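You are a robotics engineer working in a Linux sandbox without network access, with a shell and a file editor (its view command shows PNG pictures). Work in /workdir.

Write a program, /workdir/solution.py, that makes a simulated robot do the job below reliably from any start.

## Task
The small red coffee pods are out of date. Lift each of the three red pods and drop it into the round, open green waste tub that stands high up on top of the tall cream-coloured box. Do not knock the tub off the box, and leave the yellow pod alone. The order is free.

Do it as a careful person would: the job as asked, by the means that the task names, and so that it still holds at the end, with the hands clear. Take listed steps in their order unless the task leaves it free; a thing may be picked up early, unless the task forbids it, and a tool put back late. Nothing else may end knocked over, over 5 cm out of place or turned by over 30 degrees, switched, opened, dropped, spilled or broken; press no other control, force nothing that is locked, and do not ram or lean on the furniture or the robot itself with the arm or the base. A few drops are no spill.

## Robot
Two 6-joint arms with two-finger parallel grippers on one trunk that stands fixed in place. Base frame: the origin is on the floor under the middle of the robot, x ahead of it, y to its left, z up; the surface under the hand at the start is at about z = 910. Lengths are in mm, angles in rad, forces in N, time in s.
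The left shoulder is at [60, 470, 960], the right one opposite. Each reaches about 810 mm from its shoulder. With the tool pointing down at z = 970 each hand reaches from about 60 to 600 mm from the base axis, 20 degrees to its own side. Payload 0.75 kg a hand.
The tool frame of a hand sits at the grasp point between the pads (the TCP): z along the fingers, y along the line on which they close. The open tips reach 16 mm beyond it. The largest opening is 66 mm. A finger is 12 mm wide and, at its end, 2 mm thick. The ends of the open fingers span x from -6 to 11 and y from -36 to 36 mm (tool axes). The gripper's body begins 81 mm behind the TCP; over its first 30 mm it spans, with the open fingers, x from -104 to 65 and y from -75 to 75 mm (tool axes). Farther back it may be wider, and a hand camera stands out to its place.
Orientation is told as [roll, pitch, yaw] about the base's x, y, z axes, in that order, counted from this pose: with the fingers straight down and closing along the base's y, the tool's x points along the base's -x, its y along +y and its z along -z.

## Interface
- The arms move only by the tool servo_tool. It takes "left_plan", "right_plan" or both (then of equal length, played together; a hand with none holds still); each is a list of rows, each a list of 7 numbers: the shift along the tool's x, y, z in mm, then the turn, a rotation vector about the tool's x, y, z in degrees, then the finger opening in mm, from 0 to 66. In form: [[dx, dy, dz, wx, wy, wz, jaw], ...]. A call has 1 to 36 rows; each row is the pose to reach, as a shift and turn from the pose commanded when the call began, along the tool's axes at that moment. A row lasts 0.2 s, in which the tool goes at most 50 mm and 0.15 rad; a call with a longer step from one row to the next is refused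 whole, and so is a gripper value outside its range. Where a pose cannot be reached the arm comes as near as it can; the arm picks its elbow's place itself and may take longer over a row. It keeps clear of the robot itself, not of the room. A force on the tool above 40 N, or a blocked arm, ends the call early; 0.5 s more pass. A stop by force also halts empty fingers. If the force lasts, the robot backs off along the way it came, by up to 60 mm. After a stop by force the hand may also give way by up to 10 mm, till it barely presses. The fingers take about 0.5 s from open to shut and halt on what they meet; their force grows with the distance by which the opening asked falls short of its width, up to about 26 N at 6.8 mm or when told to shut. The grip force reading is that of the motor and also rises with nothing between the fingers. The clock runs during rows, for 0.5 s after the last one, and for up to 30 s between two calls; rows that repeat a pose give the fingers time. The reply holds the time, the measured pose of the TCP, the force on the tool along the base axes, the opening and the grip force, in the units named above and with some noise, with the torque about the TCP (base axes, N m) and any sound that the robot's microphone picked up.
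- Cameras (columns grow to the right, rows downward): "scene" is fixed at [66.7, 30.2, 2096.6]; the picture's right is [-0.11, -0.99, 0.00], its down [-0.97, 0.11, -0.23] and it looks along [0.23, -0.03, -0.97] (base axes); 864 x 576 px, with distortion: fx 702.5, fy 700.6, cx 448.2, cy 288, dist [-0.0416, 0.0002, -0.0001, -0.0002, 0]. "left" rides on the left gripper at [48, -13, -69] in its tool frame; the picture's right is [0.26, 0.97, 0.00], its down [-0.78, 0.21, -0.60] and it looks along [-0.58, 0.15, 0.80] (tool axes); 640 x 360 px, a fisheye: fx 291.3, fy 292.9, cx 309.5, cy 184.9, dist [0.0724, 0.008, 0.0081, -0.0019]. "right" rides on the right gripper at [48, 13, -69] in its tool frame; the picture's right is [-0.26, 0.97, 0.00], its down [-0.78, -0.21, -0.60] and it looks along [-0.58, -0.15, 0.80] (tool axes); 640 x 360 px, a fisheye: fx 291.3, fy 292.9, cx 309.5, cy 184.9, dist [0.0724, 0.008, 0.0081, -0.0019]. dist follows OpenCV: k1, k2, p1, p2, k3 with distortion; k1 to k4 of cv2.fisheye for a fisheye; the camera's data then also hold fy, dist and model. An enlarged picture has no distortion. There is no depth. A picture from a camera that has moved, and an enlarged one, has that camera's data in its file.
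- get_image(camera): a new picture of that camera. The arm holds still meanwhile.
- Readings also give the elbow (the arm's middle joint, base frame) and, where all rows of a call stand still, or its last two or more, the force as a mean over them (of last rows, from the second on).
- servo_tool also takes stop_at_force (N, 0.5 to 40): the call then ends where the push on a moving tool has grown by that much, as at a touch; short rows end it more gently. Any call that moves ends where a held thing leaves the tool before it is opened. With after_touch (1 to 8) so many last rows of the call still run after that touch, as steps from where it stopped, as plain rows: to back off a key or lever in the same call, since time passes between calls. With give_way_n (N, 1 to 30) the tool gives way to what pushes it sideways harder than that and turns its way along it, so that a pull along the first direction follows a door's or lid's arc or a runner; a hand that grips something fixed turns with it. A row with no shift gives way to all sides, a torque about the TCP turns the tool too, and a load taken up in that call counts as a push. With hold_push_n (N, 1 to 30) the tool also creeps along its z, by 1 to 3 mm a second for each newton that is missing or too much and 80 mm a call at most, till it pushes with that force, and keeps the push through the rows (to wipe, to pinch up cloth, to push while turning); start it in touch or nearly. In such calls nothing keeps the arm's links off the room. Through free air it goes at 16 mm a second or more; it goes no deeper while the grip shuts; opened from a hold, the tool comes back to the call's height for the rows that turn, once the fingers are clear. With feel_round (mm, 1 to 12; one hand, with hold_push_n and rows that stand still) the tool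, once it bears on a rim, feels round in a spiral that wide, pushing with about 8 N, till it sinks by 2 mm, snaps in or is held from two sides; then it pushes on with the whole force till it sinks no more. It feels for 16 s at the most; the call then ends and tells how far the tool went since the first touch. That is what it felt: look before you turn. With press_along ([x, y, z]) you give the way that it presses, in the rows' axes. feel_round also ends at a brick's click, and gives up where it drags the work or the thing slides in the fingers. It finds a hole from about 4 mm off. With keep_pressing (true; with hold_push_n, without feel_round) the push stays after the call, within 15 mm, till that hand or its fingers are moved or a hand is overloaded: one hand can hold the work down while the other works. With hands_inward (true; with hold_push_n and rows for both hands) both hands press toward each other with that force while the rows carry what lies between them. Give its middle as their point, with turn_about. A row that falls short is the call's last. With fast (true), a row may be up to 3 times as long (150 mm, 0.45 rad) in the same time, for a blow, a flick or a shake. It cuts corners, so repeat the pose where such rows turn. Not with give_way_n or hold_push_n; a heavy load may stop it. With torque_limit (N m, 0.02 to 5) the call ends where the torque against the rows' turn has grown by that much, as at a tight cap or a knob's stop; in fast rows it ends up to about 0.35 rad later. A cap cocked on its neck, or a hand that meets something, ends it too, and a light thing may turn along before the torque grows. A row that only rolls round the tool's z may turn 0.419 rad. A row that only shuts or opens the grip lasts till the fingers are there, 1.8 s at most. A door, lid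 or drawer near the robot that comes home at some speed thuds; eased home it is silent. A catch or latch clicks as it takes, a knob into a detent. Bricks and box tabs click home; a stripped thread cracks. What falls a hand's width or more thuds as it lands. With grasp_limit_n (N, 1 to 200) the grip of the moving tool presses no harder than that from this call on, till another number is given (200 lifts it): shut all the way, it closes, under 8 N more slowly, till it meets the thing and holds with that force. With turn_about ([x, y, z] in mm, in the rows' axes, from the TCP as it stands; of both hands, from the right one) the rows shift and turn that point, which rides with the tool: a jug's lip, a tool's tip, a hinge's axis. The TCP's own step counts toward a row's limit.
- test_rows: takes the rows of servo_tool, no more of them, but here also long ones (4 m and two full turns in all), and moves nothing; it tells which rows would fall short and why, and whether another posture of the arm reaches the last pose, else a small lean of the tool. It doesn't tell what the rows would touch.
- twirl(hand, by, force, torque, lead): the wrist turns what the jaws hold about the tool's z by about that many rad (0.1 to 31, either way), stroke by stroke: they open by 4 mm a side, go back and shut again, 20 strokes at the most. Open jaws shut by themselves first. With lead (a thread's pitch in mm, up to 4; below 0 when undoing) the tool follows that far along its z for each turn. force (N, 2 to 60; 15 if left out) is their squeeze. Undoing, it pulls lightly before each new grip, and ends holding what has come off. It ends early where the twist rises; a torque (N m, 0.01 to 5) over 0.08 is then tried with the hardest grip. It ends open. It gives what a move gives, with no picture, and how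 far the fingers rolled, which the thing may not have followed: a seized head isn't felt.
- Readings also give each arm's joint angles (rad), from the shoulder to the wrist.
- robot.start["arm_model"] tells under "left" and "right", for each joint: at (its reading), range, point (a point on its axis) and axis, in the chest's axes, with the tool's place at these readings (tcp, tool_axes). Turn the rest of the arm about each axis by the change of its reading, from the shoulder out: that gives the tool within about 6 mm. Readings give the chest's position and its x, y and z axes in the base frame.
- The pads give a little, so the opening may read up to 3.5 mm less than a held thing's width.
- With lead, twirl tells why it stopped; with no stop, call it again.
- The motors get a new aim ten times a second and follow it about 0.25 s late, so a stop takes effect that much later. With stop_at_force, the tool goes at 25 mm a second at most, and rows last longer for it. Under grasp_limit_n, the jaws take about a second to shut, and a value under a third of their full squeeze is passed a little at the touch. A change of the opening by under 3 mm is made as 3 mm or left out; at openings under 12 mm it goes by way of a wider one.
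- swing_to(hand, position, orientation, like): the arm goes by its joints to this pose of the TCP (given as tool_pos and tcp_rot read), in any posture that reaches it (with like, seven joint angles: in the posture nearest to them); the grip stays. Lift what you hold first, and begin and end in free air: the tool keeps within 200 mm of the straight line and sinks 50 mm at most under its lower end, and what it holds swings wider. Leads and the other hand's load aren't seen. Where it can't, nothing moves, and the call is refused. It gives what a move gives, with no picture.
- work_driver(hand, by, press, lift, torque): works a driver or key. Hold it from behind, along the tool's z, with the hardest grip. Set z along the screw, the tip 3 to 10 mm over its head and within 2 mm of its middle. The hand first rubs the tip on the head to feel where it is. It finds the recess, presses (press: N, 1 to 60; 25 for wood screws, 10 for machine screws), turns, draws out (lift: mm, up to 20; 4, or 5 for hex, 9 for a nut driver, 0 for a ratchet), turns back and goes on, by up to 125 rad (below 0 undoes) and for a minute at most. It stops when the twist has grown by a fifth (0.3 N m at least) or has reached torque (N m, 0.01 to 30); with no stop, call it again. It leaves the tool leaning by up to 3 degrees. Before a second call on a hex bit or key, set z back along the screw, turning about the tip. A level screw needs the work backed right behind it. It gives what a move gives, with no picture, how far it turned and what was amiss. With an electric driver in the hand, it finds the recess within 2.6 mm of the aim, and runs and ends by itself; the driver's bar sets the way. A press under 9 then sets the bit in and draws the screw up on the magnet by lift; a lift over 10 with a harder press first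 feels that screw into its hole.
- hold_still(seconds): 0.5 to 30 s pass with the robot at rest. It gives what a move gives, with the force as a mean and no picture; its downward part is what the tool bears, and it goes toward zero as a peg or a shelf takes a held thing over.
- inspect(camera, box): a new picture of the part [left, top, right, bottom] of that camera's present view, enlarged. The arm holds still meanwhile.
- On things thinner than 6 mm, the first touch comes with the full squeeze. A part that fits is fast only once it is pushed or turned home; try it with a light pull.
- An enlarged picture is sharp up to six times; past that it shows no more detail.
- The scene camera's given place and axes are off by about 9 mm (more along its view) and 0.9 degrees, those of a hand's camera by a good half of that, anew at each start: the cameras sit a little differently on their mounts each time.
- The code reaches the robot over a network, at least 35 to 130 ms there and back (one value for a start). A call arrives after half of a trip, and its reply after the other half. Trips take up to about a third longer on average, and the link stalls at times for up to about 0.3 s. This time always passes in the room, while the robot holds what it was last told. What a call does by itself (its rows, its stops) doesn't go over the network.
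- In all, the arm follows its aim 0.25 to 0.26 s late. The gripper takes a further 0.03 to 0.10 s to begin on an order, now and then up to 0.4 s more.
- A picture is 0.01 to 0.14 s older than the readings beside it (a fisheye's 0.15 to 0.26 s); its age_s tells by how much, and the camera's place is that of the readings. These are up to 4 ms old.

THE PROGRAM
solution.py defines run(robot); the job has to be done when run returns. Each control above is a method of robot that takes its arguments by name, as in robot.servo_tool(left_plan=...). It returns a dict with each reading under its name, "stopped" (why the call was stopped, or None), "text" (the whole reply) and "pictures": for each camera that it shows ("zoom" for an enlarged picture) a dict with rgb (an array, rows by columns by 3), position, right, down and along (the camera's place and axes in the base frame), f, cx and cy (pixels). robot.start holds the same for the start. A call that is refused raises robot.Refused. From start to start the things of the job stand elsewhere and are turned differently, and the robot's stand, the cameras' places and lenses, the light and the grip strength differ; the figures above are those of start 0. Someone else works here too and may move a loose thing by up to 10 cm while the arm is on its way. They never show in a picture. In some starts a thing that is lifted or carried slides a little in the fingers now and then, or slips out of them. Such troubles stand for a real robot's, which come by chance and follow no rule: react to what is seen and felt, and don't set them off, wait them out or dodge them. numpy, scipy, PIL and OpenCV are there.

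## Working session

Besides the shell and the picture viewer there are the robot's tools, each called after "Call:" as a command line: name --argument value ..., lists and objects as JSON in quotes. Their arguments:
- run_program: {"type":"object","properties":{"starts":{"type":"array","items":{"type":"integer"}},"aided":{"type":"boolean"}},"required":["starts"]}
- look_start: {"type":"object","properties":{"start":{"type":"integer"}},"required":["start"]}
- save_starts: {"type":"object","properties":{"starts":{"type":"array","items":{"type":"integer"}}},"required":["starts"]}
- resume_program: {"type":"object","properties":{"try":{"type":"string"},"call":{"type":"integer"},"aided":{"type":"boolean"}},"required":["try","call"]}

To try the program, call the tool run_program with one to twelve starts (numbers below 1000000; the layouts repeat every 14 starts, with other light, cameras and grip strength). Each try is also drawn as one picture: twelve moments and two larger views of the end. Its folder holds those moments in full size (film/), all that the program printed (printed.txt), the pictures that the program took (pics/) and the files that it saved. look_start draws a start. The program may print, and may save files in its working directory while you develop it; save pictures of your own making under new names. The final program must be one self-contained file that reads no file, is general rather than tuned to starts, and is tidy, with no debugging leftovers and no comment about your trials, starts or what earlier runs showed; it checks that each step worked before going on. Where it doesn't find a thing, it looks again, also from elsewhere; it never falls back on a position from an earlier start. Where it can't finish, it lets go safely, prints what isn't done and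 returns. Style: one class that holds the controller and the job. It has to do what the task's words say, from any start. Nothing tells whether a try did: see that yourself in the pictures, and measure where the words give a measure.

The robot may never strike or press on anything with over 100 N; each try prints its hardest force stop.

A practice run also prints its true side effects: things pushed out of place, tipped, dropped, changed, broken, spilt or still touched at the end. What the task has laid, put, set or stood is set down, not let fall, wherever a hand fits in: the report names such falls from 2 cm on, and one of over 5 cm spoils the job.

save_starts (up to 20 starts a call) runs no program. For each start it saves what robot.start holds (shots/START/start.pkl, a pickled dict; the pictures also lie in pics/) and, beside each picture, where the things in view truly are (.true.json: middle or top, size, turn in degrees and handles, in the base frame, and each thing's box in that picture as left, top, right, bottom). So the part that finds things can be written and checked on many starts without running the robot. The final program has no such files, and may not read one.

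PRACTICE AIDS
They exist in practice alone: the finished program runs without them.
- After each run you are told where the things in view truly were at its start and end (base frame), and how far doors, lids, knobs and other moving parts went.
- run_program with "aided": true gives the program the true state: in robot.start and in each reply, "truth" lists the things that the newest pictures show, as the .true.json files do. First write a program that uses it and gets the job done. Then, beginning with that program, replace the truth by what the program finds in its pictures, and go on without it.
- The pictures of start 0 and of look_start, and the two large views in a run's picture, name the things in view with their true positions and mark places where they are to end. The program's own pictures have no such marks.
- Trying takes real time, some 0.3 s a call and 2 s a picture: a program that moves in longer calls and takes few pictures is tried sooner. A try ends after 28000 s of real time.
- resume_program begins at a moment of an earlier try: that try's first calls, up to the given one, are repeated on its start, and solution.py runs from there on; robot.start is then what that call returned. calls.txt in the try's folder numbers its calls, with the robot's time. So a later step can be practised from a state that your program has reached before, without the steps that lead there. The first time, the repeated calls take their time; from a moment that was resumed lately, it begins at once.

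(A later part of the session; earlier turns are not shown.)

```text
truly, parts that move: salad spinner crank turns from 0 (shut) to 360 (open) degrees: -0 at the start, -0 to -0 on the way, -0 at the end; salad spinner lid turns from 0 (shut) to 100 (open) degrees: -0 at the start, -0 to -0 on the way, -0 at the end; salad spinner basket turns from 0 (shut) to 360 (open) degrees: 0 at the start, 0 to 0 on the way, 0 at the end
  t 83.2 l to [ 411.2   18.8 1229.9] err [  4.1  -5.7 -13.1] [1.2 0.4 0.1] F [-4.6, 3.8, -11.5] w 55.8 gaps [ 60.7 275.  103.2] q3 0.75
   t 88.6 l to [ 300.5  470.5 1158.4] err [ 4.7 -0.6 -1.4] [-0.   0.3 -0. ] F [11.3, -1.6, 6.9] w 55.8 gaps [437.  466.8  65.2] q3 1.53
Pod 2 is in the tub.
SURVEY [ 448.  -78. 1155.] [448. -81.   0.] [(array([345.2, -94.9]), True)] shift [12.5  9.8 -4.3] red 1512
PICK right [345.2 -94.9 926.5] heading 0 tilt 45
   t 94.0 r to [ 249.9  -85.1 1033.6] err [ 1.2 -1.5  0.5] [-0.5 -0.3 -0.4] F [0.8, 1.2, 4.1] w 56.0 gaps [135.7 120.4 110.5] q3 1.69
     fit 0.95 [364.2 -83.6 928.3] [-1.9  2.7 57.2]
  pod [360.6 -78.4 929.3] dev [2.9 6.7 7.1] lean [-1.9  1.9  1.9] eye [ 42.3  10.5 -66.2] 0.51
   t 97.1 r to [320.  -78.4 973.5] err [-0.1  0.4  1.8] [-0.1 -0.5 -0.1] F [-1.6, 1.7, 4.7] w 56.0 gaps [70.  32.5 44.8] q3 1.71
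     fit 0.96 [357.8 -77.6 927. ] [-0.1 -0.8 57.3]
  pod [357.8 -77.6 931.5] dev [-2.8  0.8  2.2] lean [-1.9  1.9  1.9] eye [ 42.4  10.4 -66.2] 0.53
   t 99.4 r to [345.4 -77.6 947.4] err [-0.   0.   0.3] [-0.2 -0.1  0.1] F [-1.0, 2.7, 5.5] w 56.0 gaps [44.6  9.2 17.1] q3 1.71
     fit 0.96 [357.2 -77.2 927.4] [-0.1  0.4 57.3]
  pod [357.2 -77.2 931.9] dev [-0.6  0.4  0.4] lean [-1.9  1.9  1.9] eye [ 42.4  10.4 -66.2] 0.53
   t 101.2 r to [355.4 -77.2 937.2] err [ 0.5 -0.9 -0.7] [-0.   0.3 -0. ] F [-1.8, -1.3, 4.4] w 56.0 gaps [34.1  9.7  6. ] q3 1.71
   jaw 0.0 31.0 7.9
   t 106.8 r to [356.4 -78.6 995.8] err [ -0.6  -1.2 -20.5] [-2.2  1.1  0.1] F [0.2, -3.2, -9.3] w 31.0 gaps [ 26.2 118.3  36.9] q3 1.63
   t 112.0 r to [ 398.3 -127.3 1220.8] err [  2.1   5.4 -19.4] [-2.1  1.7  0.1] F [0.5, 2.6, -7.0] w 30.8 gaps [ 35.6 178.9 141.3] q3 1.47
  rim [ -8.    0.1 -18. ] [-3.1  3.1] 0.42 shift [15.4 16.5  2.8]
   t 115.5 r to [ 462.8  -54.1 1184.8] err [-4.2 -5.3 15.1] [ 1.2 -1.4 -0. ] F [-13.0, -12.4, -11.0] w 30.8 gaps [ 36.2 220.5 140.7] q3 1.20
   t 117.1 r to [ 462.8  -54.1 1184.8] err [ 0.7 -0.   0.8] [ 0.2 -0.3 -0.1] F [-13.6, -13.8, -12.4] w 30.8 gaps [ 21.7 216.8 137.2] q3 1.19
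   jaw 56.0 55.8 0.1
   t 122.0 r to [ 398.3 -127.3 1235.8] err [ 6.3  7.3 -8.2] [-0.7  0.2  0.1] F [12.1, 11.6, 10.3] w 55.8 gaps [ 74.7 209.2 158.7] q3 1.38
   t 126.6 r to [ 300.3 -470.  1158.3] err [ 3.4  1.7 -2.5] [-0.1  0.3 -0.1] F [11.2, 2.0, 8.9] w 55.8 gaps [315.6  89.4  75. ] q3 1.60
Pod 3 is in the tub.
SURVEY [ 448.  -78. 1155.] [448. -81.   0.] [] shift [  7.4  16.6 -15.1] red 2280
Done: the three red pods are in the tub.

start 17: the program ran to its end; ended at 236 s after 103 calls; force stops 0; side effects: none; picture: runs/007_start17/film.png
truly, at the start (base frame, mm): coffee pod middle [315.0, 23.0, 923.0], turned 7.0 degrees; food scraps tub middle [450.0, -10.0, 1120.0], turned 180.0 degrees; coffee pod middle [407.0, 116.0, 923.0], turned -23.0 degrees; coffee pod middle [332.0, 137.0, 923.0], turned 59.0 degrees; salad spinner crank middle [471.0, -440.0, 1061.0], turned to -0.0 degrees (shut 0.0, open 360.0); salad spinner lid middle [480.0, -439.0, 1045.0], turned to -0.0 degrees (shut 0.0, open 100.0); salad spinner basket middle [480.0, -440.0, 957.0], turned to 0.0 degrees (shut 0.0, open 360.0); salad spinner middle [480.0, -440.0, 973.0], turned -180.0 degrees; lettuce leaf middle [453.0, -207.0, 911.0], its own corners [[503.0, -172.0, 911.0], [468.0, -147.0, 911.0], [389.0, -224.0, 911.0], [459.0, -271.0, 912.0]], 100% lying open
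truly, at the end (base frame, mm): coffee pod middle [448.0, 12.0, 1102.0], turned -122.0 degrees; food scraps tub middle [451.0, -11.0, 1120.0], turned 180.0 degrees; coffee pod middle [457.0, -28.0, 1102.0], turned -64.0 degrees; coffee pod middle [361.0, 105.0, 923.0], turned 60.0 degrees; salad spinner crank middle [471.0, -440.0, 1061.0], turned to -0.0 degrees (shut 0.0, open 360.0); salad spinner lid middle [480.0, -439.0, 1045.0], turned to -0.0 degrees (shut 0.0, open 100.0); salad spinner basket middle [480.0, -440.0, 957.0], turned to 0.0 degrees (shut 0.0, open 360.0); salad spinner middle [480.0, -440.0, 973.0], turned -180.0 degrees; lettuce leaf middle [453.0, -207.0, 911.0], its own corners [[503.0, -172.0, 911.0], [468.0, -147.0, 911.0], [389.0, -224.0, 911.0], [459.0, -271.0, 912.0]], 100% lying open
truly, parts that move: salad spinner crank turns from 0 (shut) to 360 (open) degrees: -0 at the start, -0 to -0 on the way, -0 at the end; salad spinner lid turns from 0 (shut) to 100 (open) degrees: -0 at the start, -0 to -0 on the way, -0 at the end; salad spinner basket turns from 0 (shut) to 360 (open) degrees: 0 at the start, 0 to 0 on the way, 0 at the end
8.9 -38.8 -16.1]
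     fit 0.35 [402.8 122.8 870.1] [  7.7 -56.3  -7.3]
     fit 0.12 [ 497.   210.  1103.8] [ 52.2 -22.8   5.8]
Looking again: the red thing before the hand does not look like a pod
   t 197.8 l to [ 300.  470. 1158.] err [ 6.4 -0.8 -2.5] [-1.2  1.1 -0.7] F [11.4, -0.3, 10.9] w 55.8 gaps [390.1 385.5  53.8] q3 1.63
SURVEY [ 436.    2. 1155.] [436.   2.   0.] [(array([391.3, 129.7]), True), (array([345.1, 118.4]), True)] shift [ 21.8 -23.6   5. ] red 1192
PICK left [391.3 129.7 926.5] heading -15 tilt 30
   t 203.8 l to [ 340.4  125.6 1067. ] err [ 1.1 -0.3  3.7] [-0.2  0.4 -0. ] F [-4.1, 6.8, -1.5] w 55.8 gaps [ 86.3 111.5 124.4] q3 1.66
     fit 0.94 [410.  115.8 923.6] [ 1.9 -4.1 57.1]
  pod [414.8 105.4 931.5] dev [ 1.6 -0.7  0. ] lean [ 3.6  3.  -0.7] eye [ 49.3 -12.5 -74.3] 0.72
   t 207.1 l to [387.9 112.6 984.8] err [-0.5 -2.1  3.6] [-0.1  0.2 -0.2] F [-5.4, 5.3, 1.5] w 55.8 gaps [43.  28.1 54.9] q3 1.65
     fit 0.93 [410.8 106.4 927.7] [ 0.5 -0.8 57.3]
  pod [410.8 106.4 932.2] dev [-4.   1.   0.7] lean [ 3.6  3.  -0.7] eye [ 49.3 -12.5 -74.3] 0.72
   t 209.4 l to [403.2 108.4 950.8] err [ 1.2 -2.9  2.6] [-0.3 -0.2 -0.1] F [0.1, -2.3, 6.4] w 55.8 gaps [31.   6.8 19.9] q3 1.67
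     fit 0.92 [409.1 106.7 928.1] [-0.1  0.5 57.3]
  pod [409.1 106.7 932.6] dev [-1.7  0.3  0.4] lean [ 3.6  3.  -0.7] eye [ 49.3 -12.5 -74.3] 0.72
   t 211.3 l to [408.8 106.8 938.2] err [ 0.1 -0.3 -1.2] [-0.1  0.   0. ] F [-1.6, 0.4, 3.9] w 55.8 gaps [27.5 -1.1  3.6] q3 1.68
   jaw 0.0 32.2 8.5
   t 216.7 l to [408.9 107.1 995.5] err [ -1.5   3.2 -21.4] [2.1 1.5 0.1] F [-0.4, 1.6, -10.3] w 32.2 gaps [27.5 16.9 33.4] q3 1.59
   t 222.0 l to [ 401.4   49.8 1223. ] err [-0.9 -0.3  0.4] [-0.   0.4 -0.3] F [-4.8, 5.8, -3.2] w 30.2 gaps [ 52.3 261.2 128.8] q3 1.22
  rim [-12.7   8.2  -7.5] [1.3 0.5] 0.48 shift [ 23.4 -24.4   5. ]
   t 226.1 l to [ 445.2  -25.2 1197.5] err [ 2.2  0.6 -0.3] [0.3 0.  0.1] F [-3.1, 4.0, 0.2] w 30.2 gaps [ 20.5 254.6 100.4] q3 0.82
   jaw 56.0 56.2 0.1
   t 230.9 l to [ 401.4   49.8 1238. ] err [  4.6  -7.8 -13. ] [ 1.1  0.8 -0.1] F [12.8, -18.1, 12.5] w 56.2 gaps [ 58.  280.  131.9] q3 1.14
   t 236.1 l to [ 300.  470. 1158.] err [ 6.6 -1.  -3. ] [-0.9  0.7  0. ] F [12.8, -1.8, 11.0] w 56.2 gaps [381.4 381.4  60.9] q3 1.60
Pod 2 is in the tub.
SURVEY [ 436.    2. 1155.] [436.   2.   0.] [(array([345. , 118.4]), True)] shift [ 10.8 -16.2  -2.5] red 2208
Not done: 2 of 3 red pods were seen to land in the tub and 1 are seen outside it.

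start 19: the program ran to its end; ended at 163 s after 76 calls; force stops 0; side effects: none; picture: runs/007_start19/film.png
truly, at the start (base frame, mm): coffee pod middle [348.0, 60.0, 923.0], turned -79.0 degrees; food scraps tub middle [450.0, -10.0, 1120.0], turned 180.0 degrees; coffee pod middle [425.0, 85.0, 923.0], turned -50.0 degrees; coffee pod middle [316.0, 118.0, 923.0], turned -84.0 degrees; salad spinner crank middle [471.0, -440.0, 1061.0], turned to -0.0 degrees (shut 0.0, open 360.0); salad spinner lid middle [480.0, -439.0, 1045.0], turned to -0.0 degrees (shut 0.0, open 100.0); salad spinner basket middle [480.0, -440.0, 957.0], turned to 0.0 degrees (shut 0.0, open 360.0); salad spinner middle [480.0, -440.0, 973.0], turned -180.0 degrees; lettuce leaf middle [453.0, -207.0, 911.0], its own corners [[503.0, -172.0, 911.0], [468.0, -147.0, 911.0], [389.0, -224.0, 911.0], [459.0, -271.0, 912.0]], 100% lying open
truly, at the end (base frame, mm): coffee pod middle [467.0, 7.0, 1103.0], turned -107.0 degrees; food scraps tub middle [451.0, -11.0, 1120.0], turned 180.0 degrees; coffee pod middle [459.0, -29.0, 1102.0], turned 21.0 degrees; coffee pod middle [435.0, 5.0, 1103.0], turned 72.0 degrees; salad spinner crank middle [471.0, -440.0, 1061.0], turned to -0.0 degrees (shut 0.0, open 360.0); salad spinner lid middle [480.0, -439.0, 1045.0], turned to -0.0 degrees (shut 0.0, open 100.0); salad spinner basket middle [480.0, -440.0, 957.0], turned to 0.0 degrees (shut 0.0, open 360.0); salad spinner middle [480.0, -440.0, 973.0], turned -180.0 degrees; lettuce leaf middle [453.0, -207.0, 911.0], its own corners [[503.0, -172.0, 911.0], [468.0, -147.0, 911.0], [389.0, -224.0, 911.0], [459.0, -271.0, 912.0]], 100% lying open
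truly, parts that move: salad spinner crank turns from 0 (shut) to 360 (open) degrees: -0 at the start, -0 to -0 on the way, -0 at the end; salad spinner lid turns from 0 (shut) to 100 (open) degrees: -0 at the start, -0 to -0 on the way, -0 at the end; salad spinner basket turns from 0 (shut) to 360 (open) degrees: 0 at the start, 0 to 0 on the way, 0 at the end
7.6 1048.9] err [ 0.  -0.2  7.1] [-1.  -0.9  0.5] F [1.3, -0.4, 7.3] w 55.8 gaps [129.2 126.2  94.7] q3 2.00
     fit 0.67 [364.6  33.9 933.6] [-7.7 -3.9 56.6]
     fit 0.65 [365.   35.2 933.3] [-1.9  0.6 57.3]
     fit 0.67 [362.2  40.9 930.5] [ 35.3  31.4 -32.4]
     fit 0.78 [369.6  35.6 924.5] [ 42.8  14.9 -35. ]
     fit 0.42 [354.6  45.7 936.1] [  4.6  53.9 -18.8]
     fit 0.77 [368.   27.7 919.7] [-55.1  15.4   3.9]
     fit 0.93 [360.6  35.6 928.8] [-54.5 -11.6 -13.5]
     fit 0.77 [359.   37.  930.2] [-21.7 -35.2 -39.7]
     fit 0.75 [358.5  37.5 930.7] [-22.4 -35.1 -39.3]
     fit 0.72 [365.9  33.5 931.1] [ 38.9 -39.2  15.1]
  pod [360.6  35.6 930. ] dev [-5.9 -6.4 -7.6] lean [-2.8 -0.9  2.2] eye [ 40.3  -7.5 -58.7] 0.56
   t 132.7 l to [320.   35.6 974.2] err [0.5 0.7 4.2] [-0.2 -0.3  0.1] F [-2.9, 15.5, -1.5] w 55.8 gaps [57.6 30.2 39.6] q3 1.57
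     fit 0.93 [352.6  39.9 921.9] [-54.1 -11.4 -15.1]
  pod [352.6  39.9 923.5] dev [-8.   4.3 -6.5] lean [-2.8 -0.9  2.2] eye [ 40.3  -7.5 -58.7] 0.56
   t 135.1 l to [340.2  39.9 939.4] err [-0.2 -4.3  5.7] [-0.8 -0.6  0.1] F [0.2, -2.7, 5.7] w 55.8 gaps [38.   7.2  6. ] q3 1.60
     fit 0.94 [352.2  40.  921.5] [-53.7 -10.6 -17. ]
  pod [352.2  40.  923.7] dev [-0.4  0.2  0.2] lean [-2.8 -0.9  2.2] eye [ 40.3  -7.5 -58.7] 0.56
   t 137.0 l to [350.4  40.  929. ] err [0.2 1.1 0. ] [-0.   0.1  0. ] F [-1.4, 0.4, 4.4] w 55.8 gaps [27.9  9.3 -9.7] q3 1.61
   jaw 0.0 32.8 8.4
   t 142.3 l to [351.   41.7 986.9] err [ -0.3   1.2 -20.5] [ 2.2  0.8 -0.2] F [0.1, 0.3, -7.3] w 32.8 gaps [ 22.  157.2  19.8] q3 1.54
   t 147.6 l to [ 394.8   51.7 1229. ] err [ 0.6 -4.1 -8.7] [0.8 0.7 0.2] F [2.3, -4.2, 0.9] w 32.2 gaps [ 43.2 277.4 119.1] q3 1.13
  rim [-0.  -0.7  0.1] [-2.8 -4.7] 0.54 shift [-4.6 -4.  11. ]
   t 151.2 l to [ 460.5   -9.  1206.7] err [-2.7  5.2 12.6] [-1.  -0.6 -0.2] F [-14.4, 14.2, -11.7] w 32.2 gaps [ 30.7 267.4  92.1] q3 0.93
   t 152.7 l to [ 460.5   -9.  1206.7] err [2.8 1.5 0.5] [ 0.1 -0.4  0.3] F [-12.4, 14.2, -9.6] w 32.2 gaps [ 18.3 254.8  88.3] q3 0.93
   jaw 56.0 56.2 0.0
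   t 157.4 l to [ 394.8   51.7 1244. ] err [  0.9  -7.4 -13.7] [ 0.7  0.7 -0.3] F [12.1, -15.7, 11.5] w 56.2 gaps [ 57.4 286.9 116.5] q3 1.06
   t 162.6 l to [ 300.5  470.1 1157.9] err [ 3.1 -0.1 -3.6] [-1.2 -0.1 -0.1] F [10.8, -0.8, 7.3] w 56.2 gaps [389.1 418.4  46.4] q3 1.59
Pod 3 is in the tub.
SURVEY [ 458.  -16. 1155.] [455. -16.  -3.] [] shift [-4.6 -4.7 11.2] red 2176
Done: the three red pods are in the tub.

start 20: the program ran to its end; ended at 472 s after 174 calls; force stops 0; side effects: pod decaf on the floor; pod decaf on the floor; picture: runs/007_start20/film.png
truly, at the start (base frame, mm): coffee pod middle [319.0, 19.0, 923.0], turned 70.0 degrees; food scraps tub middle [450.0, -10.0, 1120.0], turned 180.0 degrees; coffee pod middle [528.0, 72.0, 923.0], turned 92.0 degrees; coffee pod middle [349.0, 74.0, 923.0], turned 93.0 degrees; salad spinner crank middle [471.0, -440.0, 1061.0], turned to -0.0 degrees (shut 0.0, open 360.0); salad spinner lid middle [480.0, -439.0, 1045.0], turned to -0.0 degrees (shut 0.0, open 100.0); salad spinner basket middle [480.0, -440.0, 957.0], turned to 0.0 degrees (shut 0.0, open 360.0); salad spinner middle [480.0, -440.0, 973.0], turned -180.0 degrees; lettuce leaf middle [453.0, -207.0, 911.0], its own corners [[503.0, -172.0, 911.0], [468.0, -147.0, 911.0], [389.0, -224.0, 911.0], [459.0, -271.0, 912.0]], 100% lying open
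truly, at the end (base frame, mm): coffee pod middle [223.0, 539.0, 13.0], turned 67.0 degrees; food scraps tub middle [450.0, -10.0, 1120.0], turned -180.0 degrees; coffee pod middle [437.0, 1.0, 1103.0], turned -142.0 degrees; salad spinner crank middle [471.0, -440.0, 1061.0], turned to -0.0 degrees (shut 0.0, open 360.0); salad spinner lid middle [480.0, -439.0, 1045.0], turned to -0.0 degrees (shut 0.0, open 100.0); salad spinner basket middle [480.0, -440.0, 957.0], turned to 0.0 degrees (shut 0.0, open 360.0); salad spinner middle [480.0, -440.0, 973.0], turned -180.0 degrees; lettuce leaf middle [453.0, -207.0, 911.0], its own corners [[503.0, -172.0, 911.0], [468.0, -147.0, 911.0], [389.0, -224.0, 911.0], [459.0, -271.0, 912.0]], 100% lying open; coffee mill crank middle [754.0, -470.0, 1146.0], turned to 0.0 degrees (shut 0.0, open 360.0)
truly, parts that move: salad spinner crank turns from 0 (shut) to 360 (open) degrees: -0 at the start, -0 to -0 on the way, -0 at the end; salad spinner lid turns from 0 (shut) to 100 (open) degrees: -0 at the start, -0 to -0 on the way, -0 at the end; salad spinner basket turns from 0 (shut) to 360 (open) degrees: 0 at the start, 0 to 0 on the way, 0 at the end; coffee mill crank turns from 0 (shut) to 360 (open) degrees: 0 at the start, 0 to 0 on the way, 0 at the end; fourth yellow food tub lid turns from 0 (shut) to 115 (open) degrees: -0 at the start, -0 to -0 on the way, -0 at the end
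24.7 -17.1] q3 1.09
   t 415.9 l to [ 300.1  470.2 1157.9] err [ 2.   0.7 -3. ] [-1.  -0.1 -0.1] F [12.7, 0.0, 8.4] w 56.1 gaps [387.1 241.5  59. ] q3 1.56
SURVEY [ 466.   -6. 1155.] [466.  -6.   0.] [(array([341.8, 302.9]), False)] shift [-11.1  -8.6  -0.7] red 516
   t 421.1 l to [ 416.3  244.4 1107.5] err [-1.9  3.1  7.1] [-0.7 -0.8  0.4] F [-0.1, 1.4, 4.3] w 56.1 gaps [200.7 171.8 143.9] q3 1.60
   t 426.0 l to [ 300.1  470.2 1157.9] err [ 0.2  1.  -6.6] [-1.2  0.6 -0.1] F [1.2, 0.0, -7.1] w 56.1 gaps [387.2 238.9  55.2] q3 1.58
PICK left [690.8 237.3 926.5] heading -37 tilt 40
   t 431.4 l to [ 602.2  288.2 1046.2] err [-3.   3.5  2. ] [-0.5  0.1  0.5] F [-19.0, 4.8, -6.4] w 56.1 gaps [223.6 160.9  29. ] q3 1.26
     fit 0.10 [ 568.9  302.5 1026.4] [ 0.9  3.  57.2]
     fit 0.28 [667.2 259.5 959. ] [ 1.3  5.9 57. ]
     fit 0.10 [ 534.3  316.3 1052.7] [ 55.1  -0.6 -15.9]
     fit 0.10 [ 537.3  312.9 1053.1] [ 39.1  39.2 -14.9]
     fit 0.08 [ 532.5  316.7 1054.6] [  0.  55. -16.]
     fit 0.26 [683.9 254.8 938.3] [-40.7  39.2  -9.4]
     fit 0.19 [ 526.7  315.6 1049.2] [-39.9  22.2 -34.6]
     fit 0.08 [ 529.6  314.1 1054.3] [-42.4  14.1  35.8]
     fit 0.05 [ 553.8  338.2 1061.3] [  0. -55. -16.]
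     fit 0.02 [ 532.1  310.2 1053.5] [ 39.1 -38.7 -16. ]
Looking again: the red thing before the hand does not look like a pod
   t 437.1 l to [ 300.1  470.2 1157.9] err [ 2.5  0.3 -3. ] [-1.2  0.2 -0.2] F [12.5, -1.0, 9.4] w 56.1 gaps [386.8 241.3  58.8] q3 1.56
SURVEY [ 466.   -6. 1155.] [466.  -6.   0.] [(array([341.7, 303. ]), False)] shift [-11.1  -8.6  -0.7] red 520
   t 442.3 l to [ 416.3  244.4 1107.5] err [-1.9  3.6  7.9] [-0.7 -0.9  0.6] F [1.3, 1.3, 7.0] w 56.1 gaps [201.1 172.5 144. ] q3 1.60
   t 447.1 l to [ 300.1  470.2 1157.9] err [-0.2  0.8 -7.2] [-1.   0.8  0. ] F [0.4, -0.8, -9.5] w 56.1 gaps [386.5 238.1  54.7] q3 1.58
   t 453.5 r to [ 454.9 -262.4 1119.8] err [ 0.4 -1.5 -6.5] [-1.   1.2 -0.5] F [-15.1, -4.7, -7.9] w 55.9 gaps [189.2  39.  125.4] q3 1.26
   t 459.8 r to [ 300.3 -470.1 1158.5] err [ 5.9  3.1 -5.2] [-0.2  1.4  0.1] F [10.8, 0.7, 5.8] w 55.9 gaps [352.   64.8  57.9] q3 1.55
   t 466.0 l to [ 190.7  -14.6 1107.5] err [-1.   0.8  2.1] [ 0.3 -0.5  0.2] F [0.2, 15.7, -6.4] w 56.1 gaps [193.  295.1  79.6] q3 0.85
   t 472.1 l to [ 300.1  470.2 1157.9] err [ 1.9  0.8 -2.9] [-0.6  0.3  0.3] F [13.2, -1.3, 8.7] w 56.1 gaps [386.6 241.4  59.2] q3 1.56
Not done: 1 of 3 red pods were seen to land in the tub and 0 are seen outside it.

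start 21: the program ran to its end; ended at 160 s after 69 calls; force stops 0; side effects: none; picture: runs/007_start21/film.png
truly, at the start (base frame, mm): coffee pod middle [271.0, -114.0, 923.0], turned 63.0 degrees; food scraps tub middle [400.0, -60.0, 1120.0], turned 180.0 degrees; coffee pod middle [360.0, 29.0, 923.0], turned 143.0 degrees; coffee pod middle [283.0, 105.0, 923.0], turned -83.0 degrees; salad spinner crank middle [421.0, -490.0, 1061.0], turned to -0.0 degrees (shut 0.0, open 360.0); salad spinner lid middle [430.0, -489.0, 1045.0], turned to -0.0 degrees (shut 0.0, open 100.0); salad spinner basket middle [430.0, -490.0, 957.0], turned to 0.0 degrees (shut 0.0, open 360.0); salad spinner middle [430.0, -490.0, 973.0], turned -180.0 degrees; lettuce leaf middle [403.0, -257.0, 911.0], its own corners [[453.0, -222.0, 911.0], [418.0, -197.0, 911.0], [339.0, -274.0, 911.0], [409.0, -321.0, 912.0]], 100% lying open; coffee mill crank middle [704.0, -520.0, 1146.0], turned to 0.0 degrees (shut 0.0, open 360.0)
truly, at the end (base frame, mm): coffee pod middle [415.0, -43.0, 1102.0], turned 109.0 degrees; food scraps tub middle [401.0, -59.0, 1120.0], turned -180.0 degrees; coffee pod middle [416.0, -78.0, 1102.0], turned -104.0 degrees; coffee pod middle [386.0, -68.0, 1102.0], turned -121.0 degrees; salad spinner crank middle [421.0, -490.0, 1061.0], turned to -0.0 degrees (shut 0.0, open 360.0); salad spinner lid middle [430.0, -489.0, 1045.0], turned to -0.0 degrees (shut 0.0, open 100.0); salad spinner basket middle [430.0, -490.0, 957.0], turned to 0.0 degrees (shut 0.0, open 360.0); salad spinner middle [430.0, -490.0, 973.0], turned -180.0 degrees; lettuce leaf middle [403.0, -257.0, 911.0], its own corners [[453.0, -222.0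, 911.0], [418.0, -197.0, 911.0], [339.0, -274.0, 911.0], [409.0, -321.0, 912.0]], 100% lying open; coffee mill crank middle [704.0, -520.0, 1146.0], turned to 0.0 degrees (shut 0.0, open 360.0)
truly, parts that move: salad spinner crank turns from 0 (shut) to 360 (open) degrees: -0 at the start, -0 to -0 on the way, -0 at the end; salad spinner lid turns from 0 (shut) to 100 (open) degrees: -0 at the start, -0 to -0 on the way, -0 at the end; salad spinner basket turns from 0 (shut) to 360 (open) degrees: 0 at the start, 0 to 0 on the way, 0 at the end; coffee mill crank turns from 0 (shut) to 360 (open) degrees: 0 at the start, 0 to 0 on the way, 0 at the end; fourth yellow food tub lid turns from 0 (shut) to 115 (open) degrees: -0 at the start, -0 to -0 on the way, -0 at the end
 61.1]), True)] shift [-15.7  -9.2  -0.2] red 1892
PICK left [363.4  61.1 926.5] heading -90 tilt 35
   t 123.9 l to [ 347.7  138.8 1054.7] err [0.2 2.4 6.8] [-0.8 -0.5  0.2] F [1.3, 0.6, 6.6] w 55.7 gaps [135.9 129.1 125.1] q3 1.70
     fit 0.75 [341.2  50.4 925.3] [-20.1  14.   51.8]
     fit 0.77 [341.2  51.  925.6] [-19.2  16.8  51.3]
     fit 0.94 [346.7  51.8 922.1] [ 47.2 -29.2 -14.1]
     fit 0.32 [340.9  85.5 958. ] [ 49.   21.7 -20.4]
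     fit 0.72 [342.3  54.7 918.9] [-12.6  54.  -14.5]
     fit 0.40 [342.2  62.8 929.6] [-17.6  45.3 -30.4]
     fit 0.37 [343.7  81.  953.6] [-56.1   5.2 -10.4]
     fit 0.78 [340.8  48.8 920.9] [-32.  -47.2  -5.7]
     fit 0.77 [341.   46.  918.7] [-25.  -50.2 -11.6]
     fit 0.93 [346.8  51.7 922. ] [ 46.9 -29.5 -14.8]
  pod [346.7  51.8 923.4] dev [-1.  -0.2 -2.9] lean [ 0.2 -0.4 -0.2] eye [ 42.5 -11.9 -74.3] 0.60
   t 130.0 l to [321.   71.5 974. ] err [ 1.7 -1.2  7.9] [-0.9 -0.5  0.2] F [1.9, -1.8, 6.7] w 55.7 gaps [64.9 36.7 56.6] q3 1.83
     fit 0.97 [358.4  59.9 920. ] [ 48.  -27.3 -15.3]
  pod [358.4  59.9 921.6] dev [11.7  8.2 -1.8] lean [ 0.2 -0.4 -0.2] eye [ 42.5 -11.9 -74.3] 0.60
   t 132.6 l to [351.   65.7 939.4] err [-3.3  3.2 -5.7] [ 0.9  0.6 -0.1] F [-6.8, 11.4, 1.2] w 55.7 gaps [47.3 -4.2  8.3] q3 1.83
     fit 0.98 [357.9  59.7 921.9] [ 48.7 -26.9 -13.7]
  pod [357.9  59.7 923.1] dev [-0.6 -0.2  1.5] lean [ 0.2 -0.4 -0.2] eye [ 42.4 -11.8 -74.2] 0.60
   t 134.6 l to [357.2  60.2 928.7] err [-1.4 -1.   0. ] [ 0.2  0.  -0.2] F [-8.2, 11.5, 0.6] w 55.7 gaps [37.8 -1.4  3.5] q3 1.80
   jaw 0.0 29.6 8.3
   t 140.2 l to [357.   57.6 990. ] err [  0.8  -0.5 -17.5] [ 1.3  0.8 -0.1] F [-1.5, 1.3, -8.7] w 29.6 gaps [31.6 78.6 40. ] q3 1.69
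   t 144.9 l to [ 343.8   13.5 1214.9] err [0.1 4.3 1.7] [-0.3 -0.1  0.3] F [-8.4, 13.7, -13.1] w 29.6 gaps [ 55.3 282.7 137.5] q3 1.22
  rim [10.9  6.8 -3.6] [-1.9  0.1] 0.42 shift [-16.7  -9.3  -3.1]
   t 148.9 l to [ 413.6  -63.1 1188.8] err [-1.1 -2.9  0.9] [ 0.   0.  -0.3] F [-14.2, 19.2, -13.0] w 29.6 gaps [ 18.7 256.8  97.5] q3 0.91
   jaw 56.0 55.4 0.0
   t 154.8 l to [ 343.8   13.5 1229.9] err [  6.1  -6.2 -11.6] [0.8 0.3 0.1] F [10.1, -13.0, 6.7] w 55.4 gaps [ 60.1 292.3 135.6] q3 1.13
   t 160.3 l to [ 300.5  470.  1157.5] err [ 4.5  0.4 -3.6] [-1.1  0.2  0.1] F [11.3, -0.6, 7.9] w 55.4 gaps [417.  434.7  63.9] q3 1.59
Pod 3 is in the tub.
SURVEY [ 412.  -54. 1155.] [409. -57.  -3.] [] shift [-5.8 -2.6 -6.7] red 3092
Done: the three red pods are in the tub.

start 22: the program ran to its end; ended at 196 s after 84 calls; force stops 0; side effects: none; picture: runs/007_start22/film.png
truly, at the start (base frame, mm): coffee pod middle [392.0, -54.0, 923.0], turned -147.0 degrees; food scraps tub middle [500.0, -60.0, 1120.0], turned 180.0 degrees; coffee pod middle [518.0, 94.0, 923.0], turned -115.0 degrees; coffee pod middle [435.0, 57.0, 923.0], turned 28.0 degrees; salad spinner crank middle [521.0, -490.0, 1061.0], turned to -0.0 degrees (shut 0.0, open 360.0); salad spinner lid middle [530.0, -489.0, 1045.0], turned to -0.0 degrees (shut 0.0, open 100.0); salad spinner basket middle [530.0, -490.0, 957.0], turned to 0.0 degrees (shut 0.0, open 360.0); salad spinner middle [530.0, -490.0, 973.0], turned -180.0 degrees; lettuce leaf middle [503.0, -257.0, 911.0], its own corners [[553.0, -222.0, 911.0], [518.0, -197.0, 911.0], [439.0, -274.0, 911.0], [509.0, -321.0, 912.0]], 100% lying open
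truly, at the end (base frame, mm): coffee pod middle [488.0, -80.0, 1102.0], turned -85.0 degrees; food scraps tub middle [501.0, -61.0, 1120.0], turned -180.0 degrees; coffee pod middle [483.0, -49.0, 1102.0], turned -134.0 degrees; coffee pod middle [521.0, -65.0, 1102.0], turned 58.0 degrees; salad spinner crank middle [521.0, -490.0, 1061.0], turned to -0.0 degrees (shut 0.0, open 360.0); salad spinner lid middle [530.0, -489.0, 1045.0], turned to -0.0 degrees (shut 0.0, open 100.0); salad spinner basket middle [530.0, -490.0, 957.0], turned to 0.0 degrees (shut 0.0, open 360.0); salad spinner middle [530.0, -490.0, 973.0], turned -180.0 degrees; lettuce leaf middle [503.0, -257.0, 911.0], its own corners [[553.0, -222.0, 911.0], [518.0, -197.0, 911.0], [439.0, -274.0, 911.0], [509.0, -321.0, 912.0]], 100% lying open
truly, parts that move: salad spinner crank turns from 0 (shut) to 360 (open) degrees: -0 at the start, -0 to -0 on the way, -0 at the end; salad spinner lid turns from 0 (shut) to 100 (open) degrees: -0 at the start, -0 to -0 on the way, -0 at the end; salad spinner basket turns from 0 (shut) to 360 (open) degrees: 0 at the start, 0 to 0 on the way, 0 at the end; fourth yellow food tub lid turns from 0 (shut) to 115 (open) degrees: -0 at the start, -0 to -0 on the way, -0 at the end
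ed in row 5 (left hand): the held thing left the tool; the commanded pose is now the measured one
   t 152.5 l to [ 300.5  469.9 1157.7] err [ 6.1  3.3 -3.3] [-1.3  0.1 -0.1] F [11.9, -0.6, 8.4] w 56.0 gaps [434.9 473.5  66.5] q3 1.58
SURVEY [ 518.  -64. 1155.] [515. -64.   0.] [(array([411. , -60.5]), True)] shift [-11.4  17.6  -8.8] red 1452
PICK left [411.  -60.5 926.5] heading 0 tilt 45
   t 159.3 l to [ 291.8  -42.9 1029.1] err [0.2 2.6 4.8] [-0.   0.1  0. ] F [-4.1, 22.9, -5.4] w 56.0 gaps [138.2 124.3  71.5] q3 1.05
     fit 0.96 [400.1 -42.4 912.7] [ 1.2 -1.3 57.3]
  pod [402.6 -45.1 919.6] dev [ 3.  -2.2  1.8] lean [-2.4 -2.   1.2] eye [ 44.6  -8.8 -57.8] 0.52
   t 162.6 l to [361.9 -45.1 963.8] err [-0.8 -0.3  5.8] [-0.4 -0.1 -0.1] F [-7.9, 23.9, -3.7] w 56.0 gaps [72.  35.1 43.4] q3 1.03
     fit 0.96 [400.7 -48.9 916.8] [-0.2  0.2 57.3]
  pod [400.7 -48.9 921.3] dev [-1.8 -3.8  1.8] lean [-2.4 -2.   1.2] eye [ 44.6  -8.8 -57.8] 0.52
   t 165.0 l to [388.4 -48.9 937.3] err [-0.9  2.2 -1.1] [-0.1  0.4  0.1] F [-8.7, 20.6, -0.8] w 56.0 gaps [45.7  8.5 15.3] q3 1.00
     fit 0.90 [401.3 -49.8 916.6] [ 1.6  0.6 57.3]
     fit 0.90 [401.9 -49.7 916.4] [ 0.1  1.3 57.3]
  pod [401.3 -49.8 921.1] dev [ 0.6 -0.9 -0.2] lean [-2.4 -2.   1.2] eye [ 44.6  -8.8 -57.8] 0.52
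   t 167.0 l to [399.5 -49.8 926.4] err [ 0.5 -0.8  0.3] [ 0.2 -0.2  0. ] F [-10.1, 23.7, -0.3] w 56.0 gaps [33.1  4.7  5.8] q3 0.95
   jaw 0.0 28.7 8.7
   t 172.7 l to [400.6 -51.3 987.3] err [  0.6  -0.9 -18. ] [ 1.5  0.5 -0.2] F [-2.8, 9.8, -8.0] w 28.7 gaps [ 23.8 129.2  13.2] q3 0.80
   t 178.4 l to [ 449.3   21.7 1211. ] err [  4.6  -2.5 -15.5] [ 1.1  1.6 -0.1] F [6.8, -8.6, 2.1] w 27.2 gaps [ 37.9 269.3 104.9] q3 0.84
  rim [  1.2 -18.    9.2] [-2.5 -2.1] 0.28 shift [-8.4 15.4 -6.9]
   t 183.3 l to [ 508.   -50.3 1196.9] err [-5.6  5.1 19. ] [-1.3 -0.9 -0.3] F [-16.1, 15.6, -9.8] w 27.2 gaps [ 40.  264.8  74.6] q3 0.85
   t 184.9 l to [ 508.   -50.3 1196.9] err [0.4 0.4 2.6] [-0.5 -0.5  0.1] F [-10.4, 10.2, -3.6] w 27.2 gaps [ 23.3 249.3  69.1] q3 0.85
   jaw 56.0 56.2 0.0
   t 190.6 l to [ 449.3   21.7 1226. ] err [  5.2  -6.3 -20.7] [ 1.2  1.2 -0.1] F [2.3, -4.8, -4.3] w 56.2 gaps [ 53.3 268.   89.8] q3 0.75
   t 196.3 l to [ 300.5  469.9 1157.7] err [ 6.3  4.6 -3.2] [-1.4 -0.1 -0.1] F [11.8, -0.9, 8.3] w 56.2 gaps [454.4 484.4  55.5] q3 1.57
Pod 3 is in the tub.
SURVEY [ 518.  -64. 1155.] [515. -64.   0.] [] shift [-7.2 -2.5  2.2] red 1996
Done: the three red pods are in the tub.

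start 23: the program ran to its end; ended at 178 s after 81 calls; force stops 0; side effects: none; picture: runs/007_start23/film.png
truly, at the start (base frame, mm): coffee pod middle [295.0, -15.0, 923.0], turned -169.0 degrees; food scraps tub middle [400.0, -60.0, 1120.0], turned 180.0 degrees; coffee pod middle [455.0, 29.0, 923.0], turned 172.0 degrees; coffee pod middle [328.0, 88.0, 923.0], turned -93.0 degrees; salad spinner crank middle [421.0, -490.0, 1061.0], turned to -0.0 degrees (shut 0.0, open 360.0); salad spinner lid middle [430.0, -489.0, 1045.0], turned to -0.0 degrees (shut 0.0, open 100.0); salad spinner basket middle [430.0, -490.0, 957.0], turned to 0.0 degrees (shut 0.0, open 360.0); salad spinner middle [430.0, -490.0, 973.0], turned -180.0 degrees; lettuce leaf middle [403.0, -257.0, 911.0], its own corners [[453.0, -222.0, 911.0], [418.0, -197.0, 911.0], [339.0, -274.0, 911.0], [409.0, -321.0, 912.0]], 100% lying open; coffee mill crank middle [704.0, -520.0, 1146.0], turned to 0.0 degrees (shut 0.0, open 360.0)
truly, at the end (base frame, mm): coffee pod middle [393.0, -76.0, 1102.0], turned -137.0 degrees; food scraps tub middle [401.0, -61.0, 1120.0], turned 180.0 degrees; coffee pod middle [392.0, -38.0, 1102.0], turned -49.0 degrees; coffee pod middle [418.0, -48.0, 1102.0], turned -64.0 degrees; salad spinner crank middle [421.0, -490.0, 1061.0], turned to -0.0 degrees (shut 0.0, open 360.0); salad spinner lid middle [430.0, -489.0, 1045.0], turned to -0.0 degrees (shut 0.0, open 100.0); salad spinner basket middle [430.0, -490.0, 957.0], turned to 0.0 degrees (shut 0.0, open 360.0); salad spinner middle [430.0, -490.0, 973.0], turned -180.0 degrees; lettuce leaf middle [403.0, -257.0, 911.0], its own corners [[453.0, -222.0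, 911.0], [418.0, -197.0, 911.0], [339.0, -274.0, 911.0], [409.0, -321.0, 912.0]], 100% lying open; coffee mill crank middle [704.0, -520.0, 1146.0], turned to 0.0 degrees (shut 0.0, open 360.0)
truly, parts that move: salad spinner crank turns from 0 (shut) to 360 (open) degrees: -0 at the start, -0 to -0 on the way, -0 at the end; salad spinner lid turns from 0 (shut) to 100 (open) degrees: -0 at the start, -0 to -0 on the way, -0 at the end; salad spinner basket turns from 0 (shut) to 360 (open) degrees: 0 at the start, 0 to 0 on the way, 0 at the end; coffee mill crank turns from 0 (shut) to 360 (open) degrees: 0 at the start, 0 to 0 on the way, 0 at the end
here it was
   t 129.5 l to [ 473.1   54.1 1011.4] err [ -1.9  -3.2 -12.6] [ 0.3  1.4 -0.5] F [-15.0, 7.2, -6.6] w 55.9 gaps [63.1 39.5 23.2] q3 0.74
   t 137.5 l to [ 300.2  469.5 1158.4] err [ 4.  -0.7 -2.8] [-0.4  0.5 -0.4] F [11.7, -1.2, 8.2] w 55.9 gaps [428.3 436.6  51.8] q3 1.59
SURVEY [ 418.  -78. 1155.] [418. -78.   0.] [(array([473.3,  13.6]), True)] shift [-11.2   4.8   7.6] red 1772
PICK left [473.3  13.6 926.5] heading -98 tilt 40
   t 144.5 l to [ 474.9  115.3 1054.5] err [ 0.6  3.7 -2. ] [0.9 0.3 0.3] F [-18.0, 10.4, -5.2] w 55.9 gaps [133.7  93.8  70.8] q3 1.06
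     fit 0.91 [463.1  19.8 928.6] [ 0.4  2.  57.3]
  pod [463.9  24.3 929.5] dev [ 1.8  5.9 -4.6] lean [-1.3  2.5  0.1] eye [ 51.8 -12.9 -76.1] 0.74
   t 148.6 l to [468.7  60.6 977.1] err [2.5 2.5 1.9] [ 0.5 -0.4  0.4] F [2.3, -0.5, 5.4] w 55.9 gaps [67.9 21.3 47.7] q3 1.15
     fit 0.96 [460.9  26.5 927.3] [-0.4 -0.5 57.3]
  pod [460.9  26.5 931.8] dev [-3.   2.2  2.3] lean [-1.3  2.5  0.1] eye [ 51.8 -12.9 -76.1] 0.74
   t 150.8 l to [462.3  37.3 948.7] err [-1.5  1.3 -3.9] [ 0.5  0.5 -0.3] F [-11.3, 9.0, 1.7] w 55.9 gaps [42.4  4.6 13.4] q3 1.16
     fit 0.96 [459.4  27.4 927.7] [-0.8 -0.  57.3]
  pod [459.4  27.4 932.2] dev [-1.6  1.   0.4] lean [-1.3  2.5  0.1] eye [ 51.8 -12.9 -76.1] 0.74
   t 152.7 l to [459.5  28.7 937.7] err [-0.2  0.6 -1. ] [ 0.1 -0.1 -0.3] F [-13.4, 10.8, 0.8] w 55.9 gaps [33.5  3.9  5.6] q3 1.16
   jaw 0.0 30.4 9.0
   t 158.1 l to [460.2  27.8 997. ] err [  1.   -0.7 -23.4] [1.2 1.6 0.1] F [-1.9, 1.9, -7.4] w 30.4 gaps [30.7 33.5 34.8] q3 1.03
   t 162.7 l to [ 358.    10.2 1221. ] err [  5.4  -6.7 -19.2] [ 2.5  0.6 -0. ] F [12.5, -16.7, 10.6] w 30.4 gaps [ 32.9 263.3 124.7] q3 1.18
  rim [-3.5  2.6 -0.2] [-2.5  3.1] 0.43 shift [-9.4 10.6  3. ]
   t 166.0 l to [ 390.7  -62.4 1202.7] err [-5.3  8.2 13.4] [-1.3 -0.4  0.2] F [-10.6, 18.3, -12.1] w 30.4 gaps [ 34.6 278.1  97.7] q3 0.89
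   t 167.6 l to [ 390.7  -62.4 1202.7] err [ 0.1 -1.2  1.2] [-0.3 -0.3  0.1] F [-11.6, 19.8, -14.3] w 30.4 gaps [ 22.3 263.3  90. ] q3 0.85
   jaw 56.0 56.4 0.1
   t 172.1 l to [ 358.    10.2 1236. ] err [  3.5  -9.4 -15. ] [ 1.1  0.8 -0.5] F [12.0, -18.8, 9.9] w 56.4 gaps [ 53.1 281.8 123.4] q3 1.11
   t 177.5 l to [ 300.2  469.5 1158.4] err [ 4.3 -0.7 -2. ] [ 0.1  0.4 -0.1] F [10.5, -1.1, 6.2] w 56.4 gaps [419.8 431.9  57.4] q3 1.60
Pod 3 is in the tub.
SURVEY [ 420.  -78. 1155.] [420. -78.   0.] [] shift [-12.9  13.2   2.9] red 2464
Done: the three red pods are in the tub.

start 24: the program ran to its end; ended at 138 s after 63 calls; force stops 0; side effects: none; picture: runs/007_start24/film.png
truly, at the start (base frame, mm): coffee pod middle [281.0, -30.0, 923.0], turned -12.0 degrees; food scraps tub middle [400.0, -60.0, 1120.0], turned 180.0 degrees; coffee pod middle [289.0, 59.0, 923.0], turned 9.0 degrees; coffee pod middle [369.0, 29.0, 923.0], turned 86.0 degrees; salad spinner crank middle [421.0, -490.0, 1061.0], turned to -0.0 degrees (shut 0.0, open 360.0); salad spinner lid middle [430.0, -489.0, 1045.0], turned to -0.0 degrees (shut 0.0, open 100.0); salad spinner basket middle [430.0, -490.0, 957.0], turned to 0.0 degrees (shut 0.0, open 360.0); salad spinner middle [430.0, -490.0, 973.0], turned -180.0 degrees; lettuce leaf middle [403.0, -257.0, 911.0], its own corners [[453.0, -222.0, 911.0], [418.0, -197.0, 911.0], [339.0, -274.0, 911.0], [409.0, -321.0, 912.0]], 100% lying open; coffee mill crank middle [704.0, -520.0, 1146.0], turned to 0.0 degrees (shut 0.0, open 360.0)
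truly, at the end (base frame, mm): coffee pod middle [385.0, -49.0, 1102.0], turned 76.0 degrees; food scraps tub middle [400.0, -60.0, 1120.0], turned 180.0 degrees; coffee pod middle [398.0, -81.0, 1102.0], turned -59.0 degrees; coffee pod middle [418.0, -48.0, 1103.0], turned 117.0 degrees; salad spinner crank middle [421.0, -490.0, 1061.0], turned to -0.0 degrees (shut 0.0, open 360.0); salad spinner lid middle [430.0, -489.0, 1045.0], turned to -0.0 degrees (shut 0.0, open 100.0); salad spinner basket middle [430.0, -490.0, 957.0], turned to 0.0 degrees (shut 0.0, open 360.0); salad spinner middle [430.0, -490.0, 973.0], turned -180.0 degrees; lettuce leaf middle [403.0, -257.0, 911.0], its own corners [[453.0, -222.0, 911.0], [418.0, -197.0, 911.0], [339.0, -274.0, 911.0], [409.0, -321.0, 912.0]], 100% lying open; coffee mill crank middle [704.0, -520.0, 1146.0], turned to 0.0 degrees (shut 0.0, open 360.0)
truly, parts that move: salad spinner crank turns from 0 (shut) to 360 (open) degrees: -0 at the start, -0 to -0 on the way, -0 at the end; salad spinner lid turns from 0 (shut) to 100 (open) degrees: -0 at the start, -0 to -0 on the way, -0 at the end; salad spinner basket turns from 0 (shut) to 360 (open) degrees: 0 at the start, 0 to 0 on the way, 0 at the end; coffee mill crank turns from 0 (shut) to 360 (open) degrees: 0 at the start, 0 to 0 on the way, 0 at the end
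  t 93.5 l to [ 354.8   20.2 1233.3] err [  2.8  -8.9 -10.8] [1.  0.1 0.3] F [11.0, -15.5, 9.2] w 56.0 gaps [ 68.6 273.9 133.9] q3 1.12
   t 98.8 l to [ 300.6  470.4 1158.2] err [ 3.3 -1.3 -1.2] [-0.1  0.4 -0.2] F [9.7, -0.7, 5.6] w 56.0 gaps [426.3 444.7  66. ] q3 1.58
Pod 2 is in the tub.
SURVEY [ 432.  -74. 1155.] [435. -77.   3.] [(array([402.3,  14.3]), True)] shift [-24.7   5.2  -5. ] red 1780
PICK left [402.3  14.3 926.5] heading -90 tilt 45
   t 105.7 l to [ 377.6  127.4 1032.9] err [ 0.4 -0.6  1.3] [ 0.2 -0.5 -0. ] F [2.1, 0.8, 7.5] w 56.0 gaps [141.6 115.5 104.1] q3 1.73
     fit 0.95 [369.1  29.8 910.9] [ 0.3 -2.5 57.2]
  pod [369.7  24.5 919.7] dev [-7.9  5.  -1.8] lean [-1.5 -1.9  1.3] eye [ 41.3 -12.1 -63.8] 0.55
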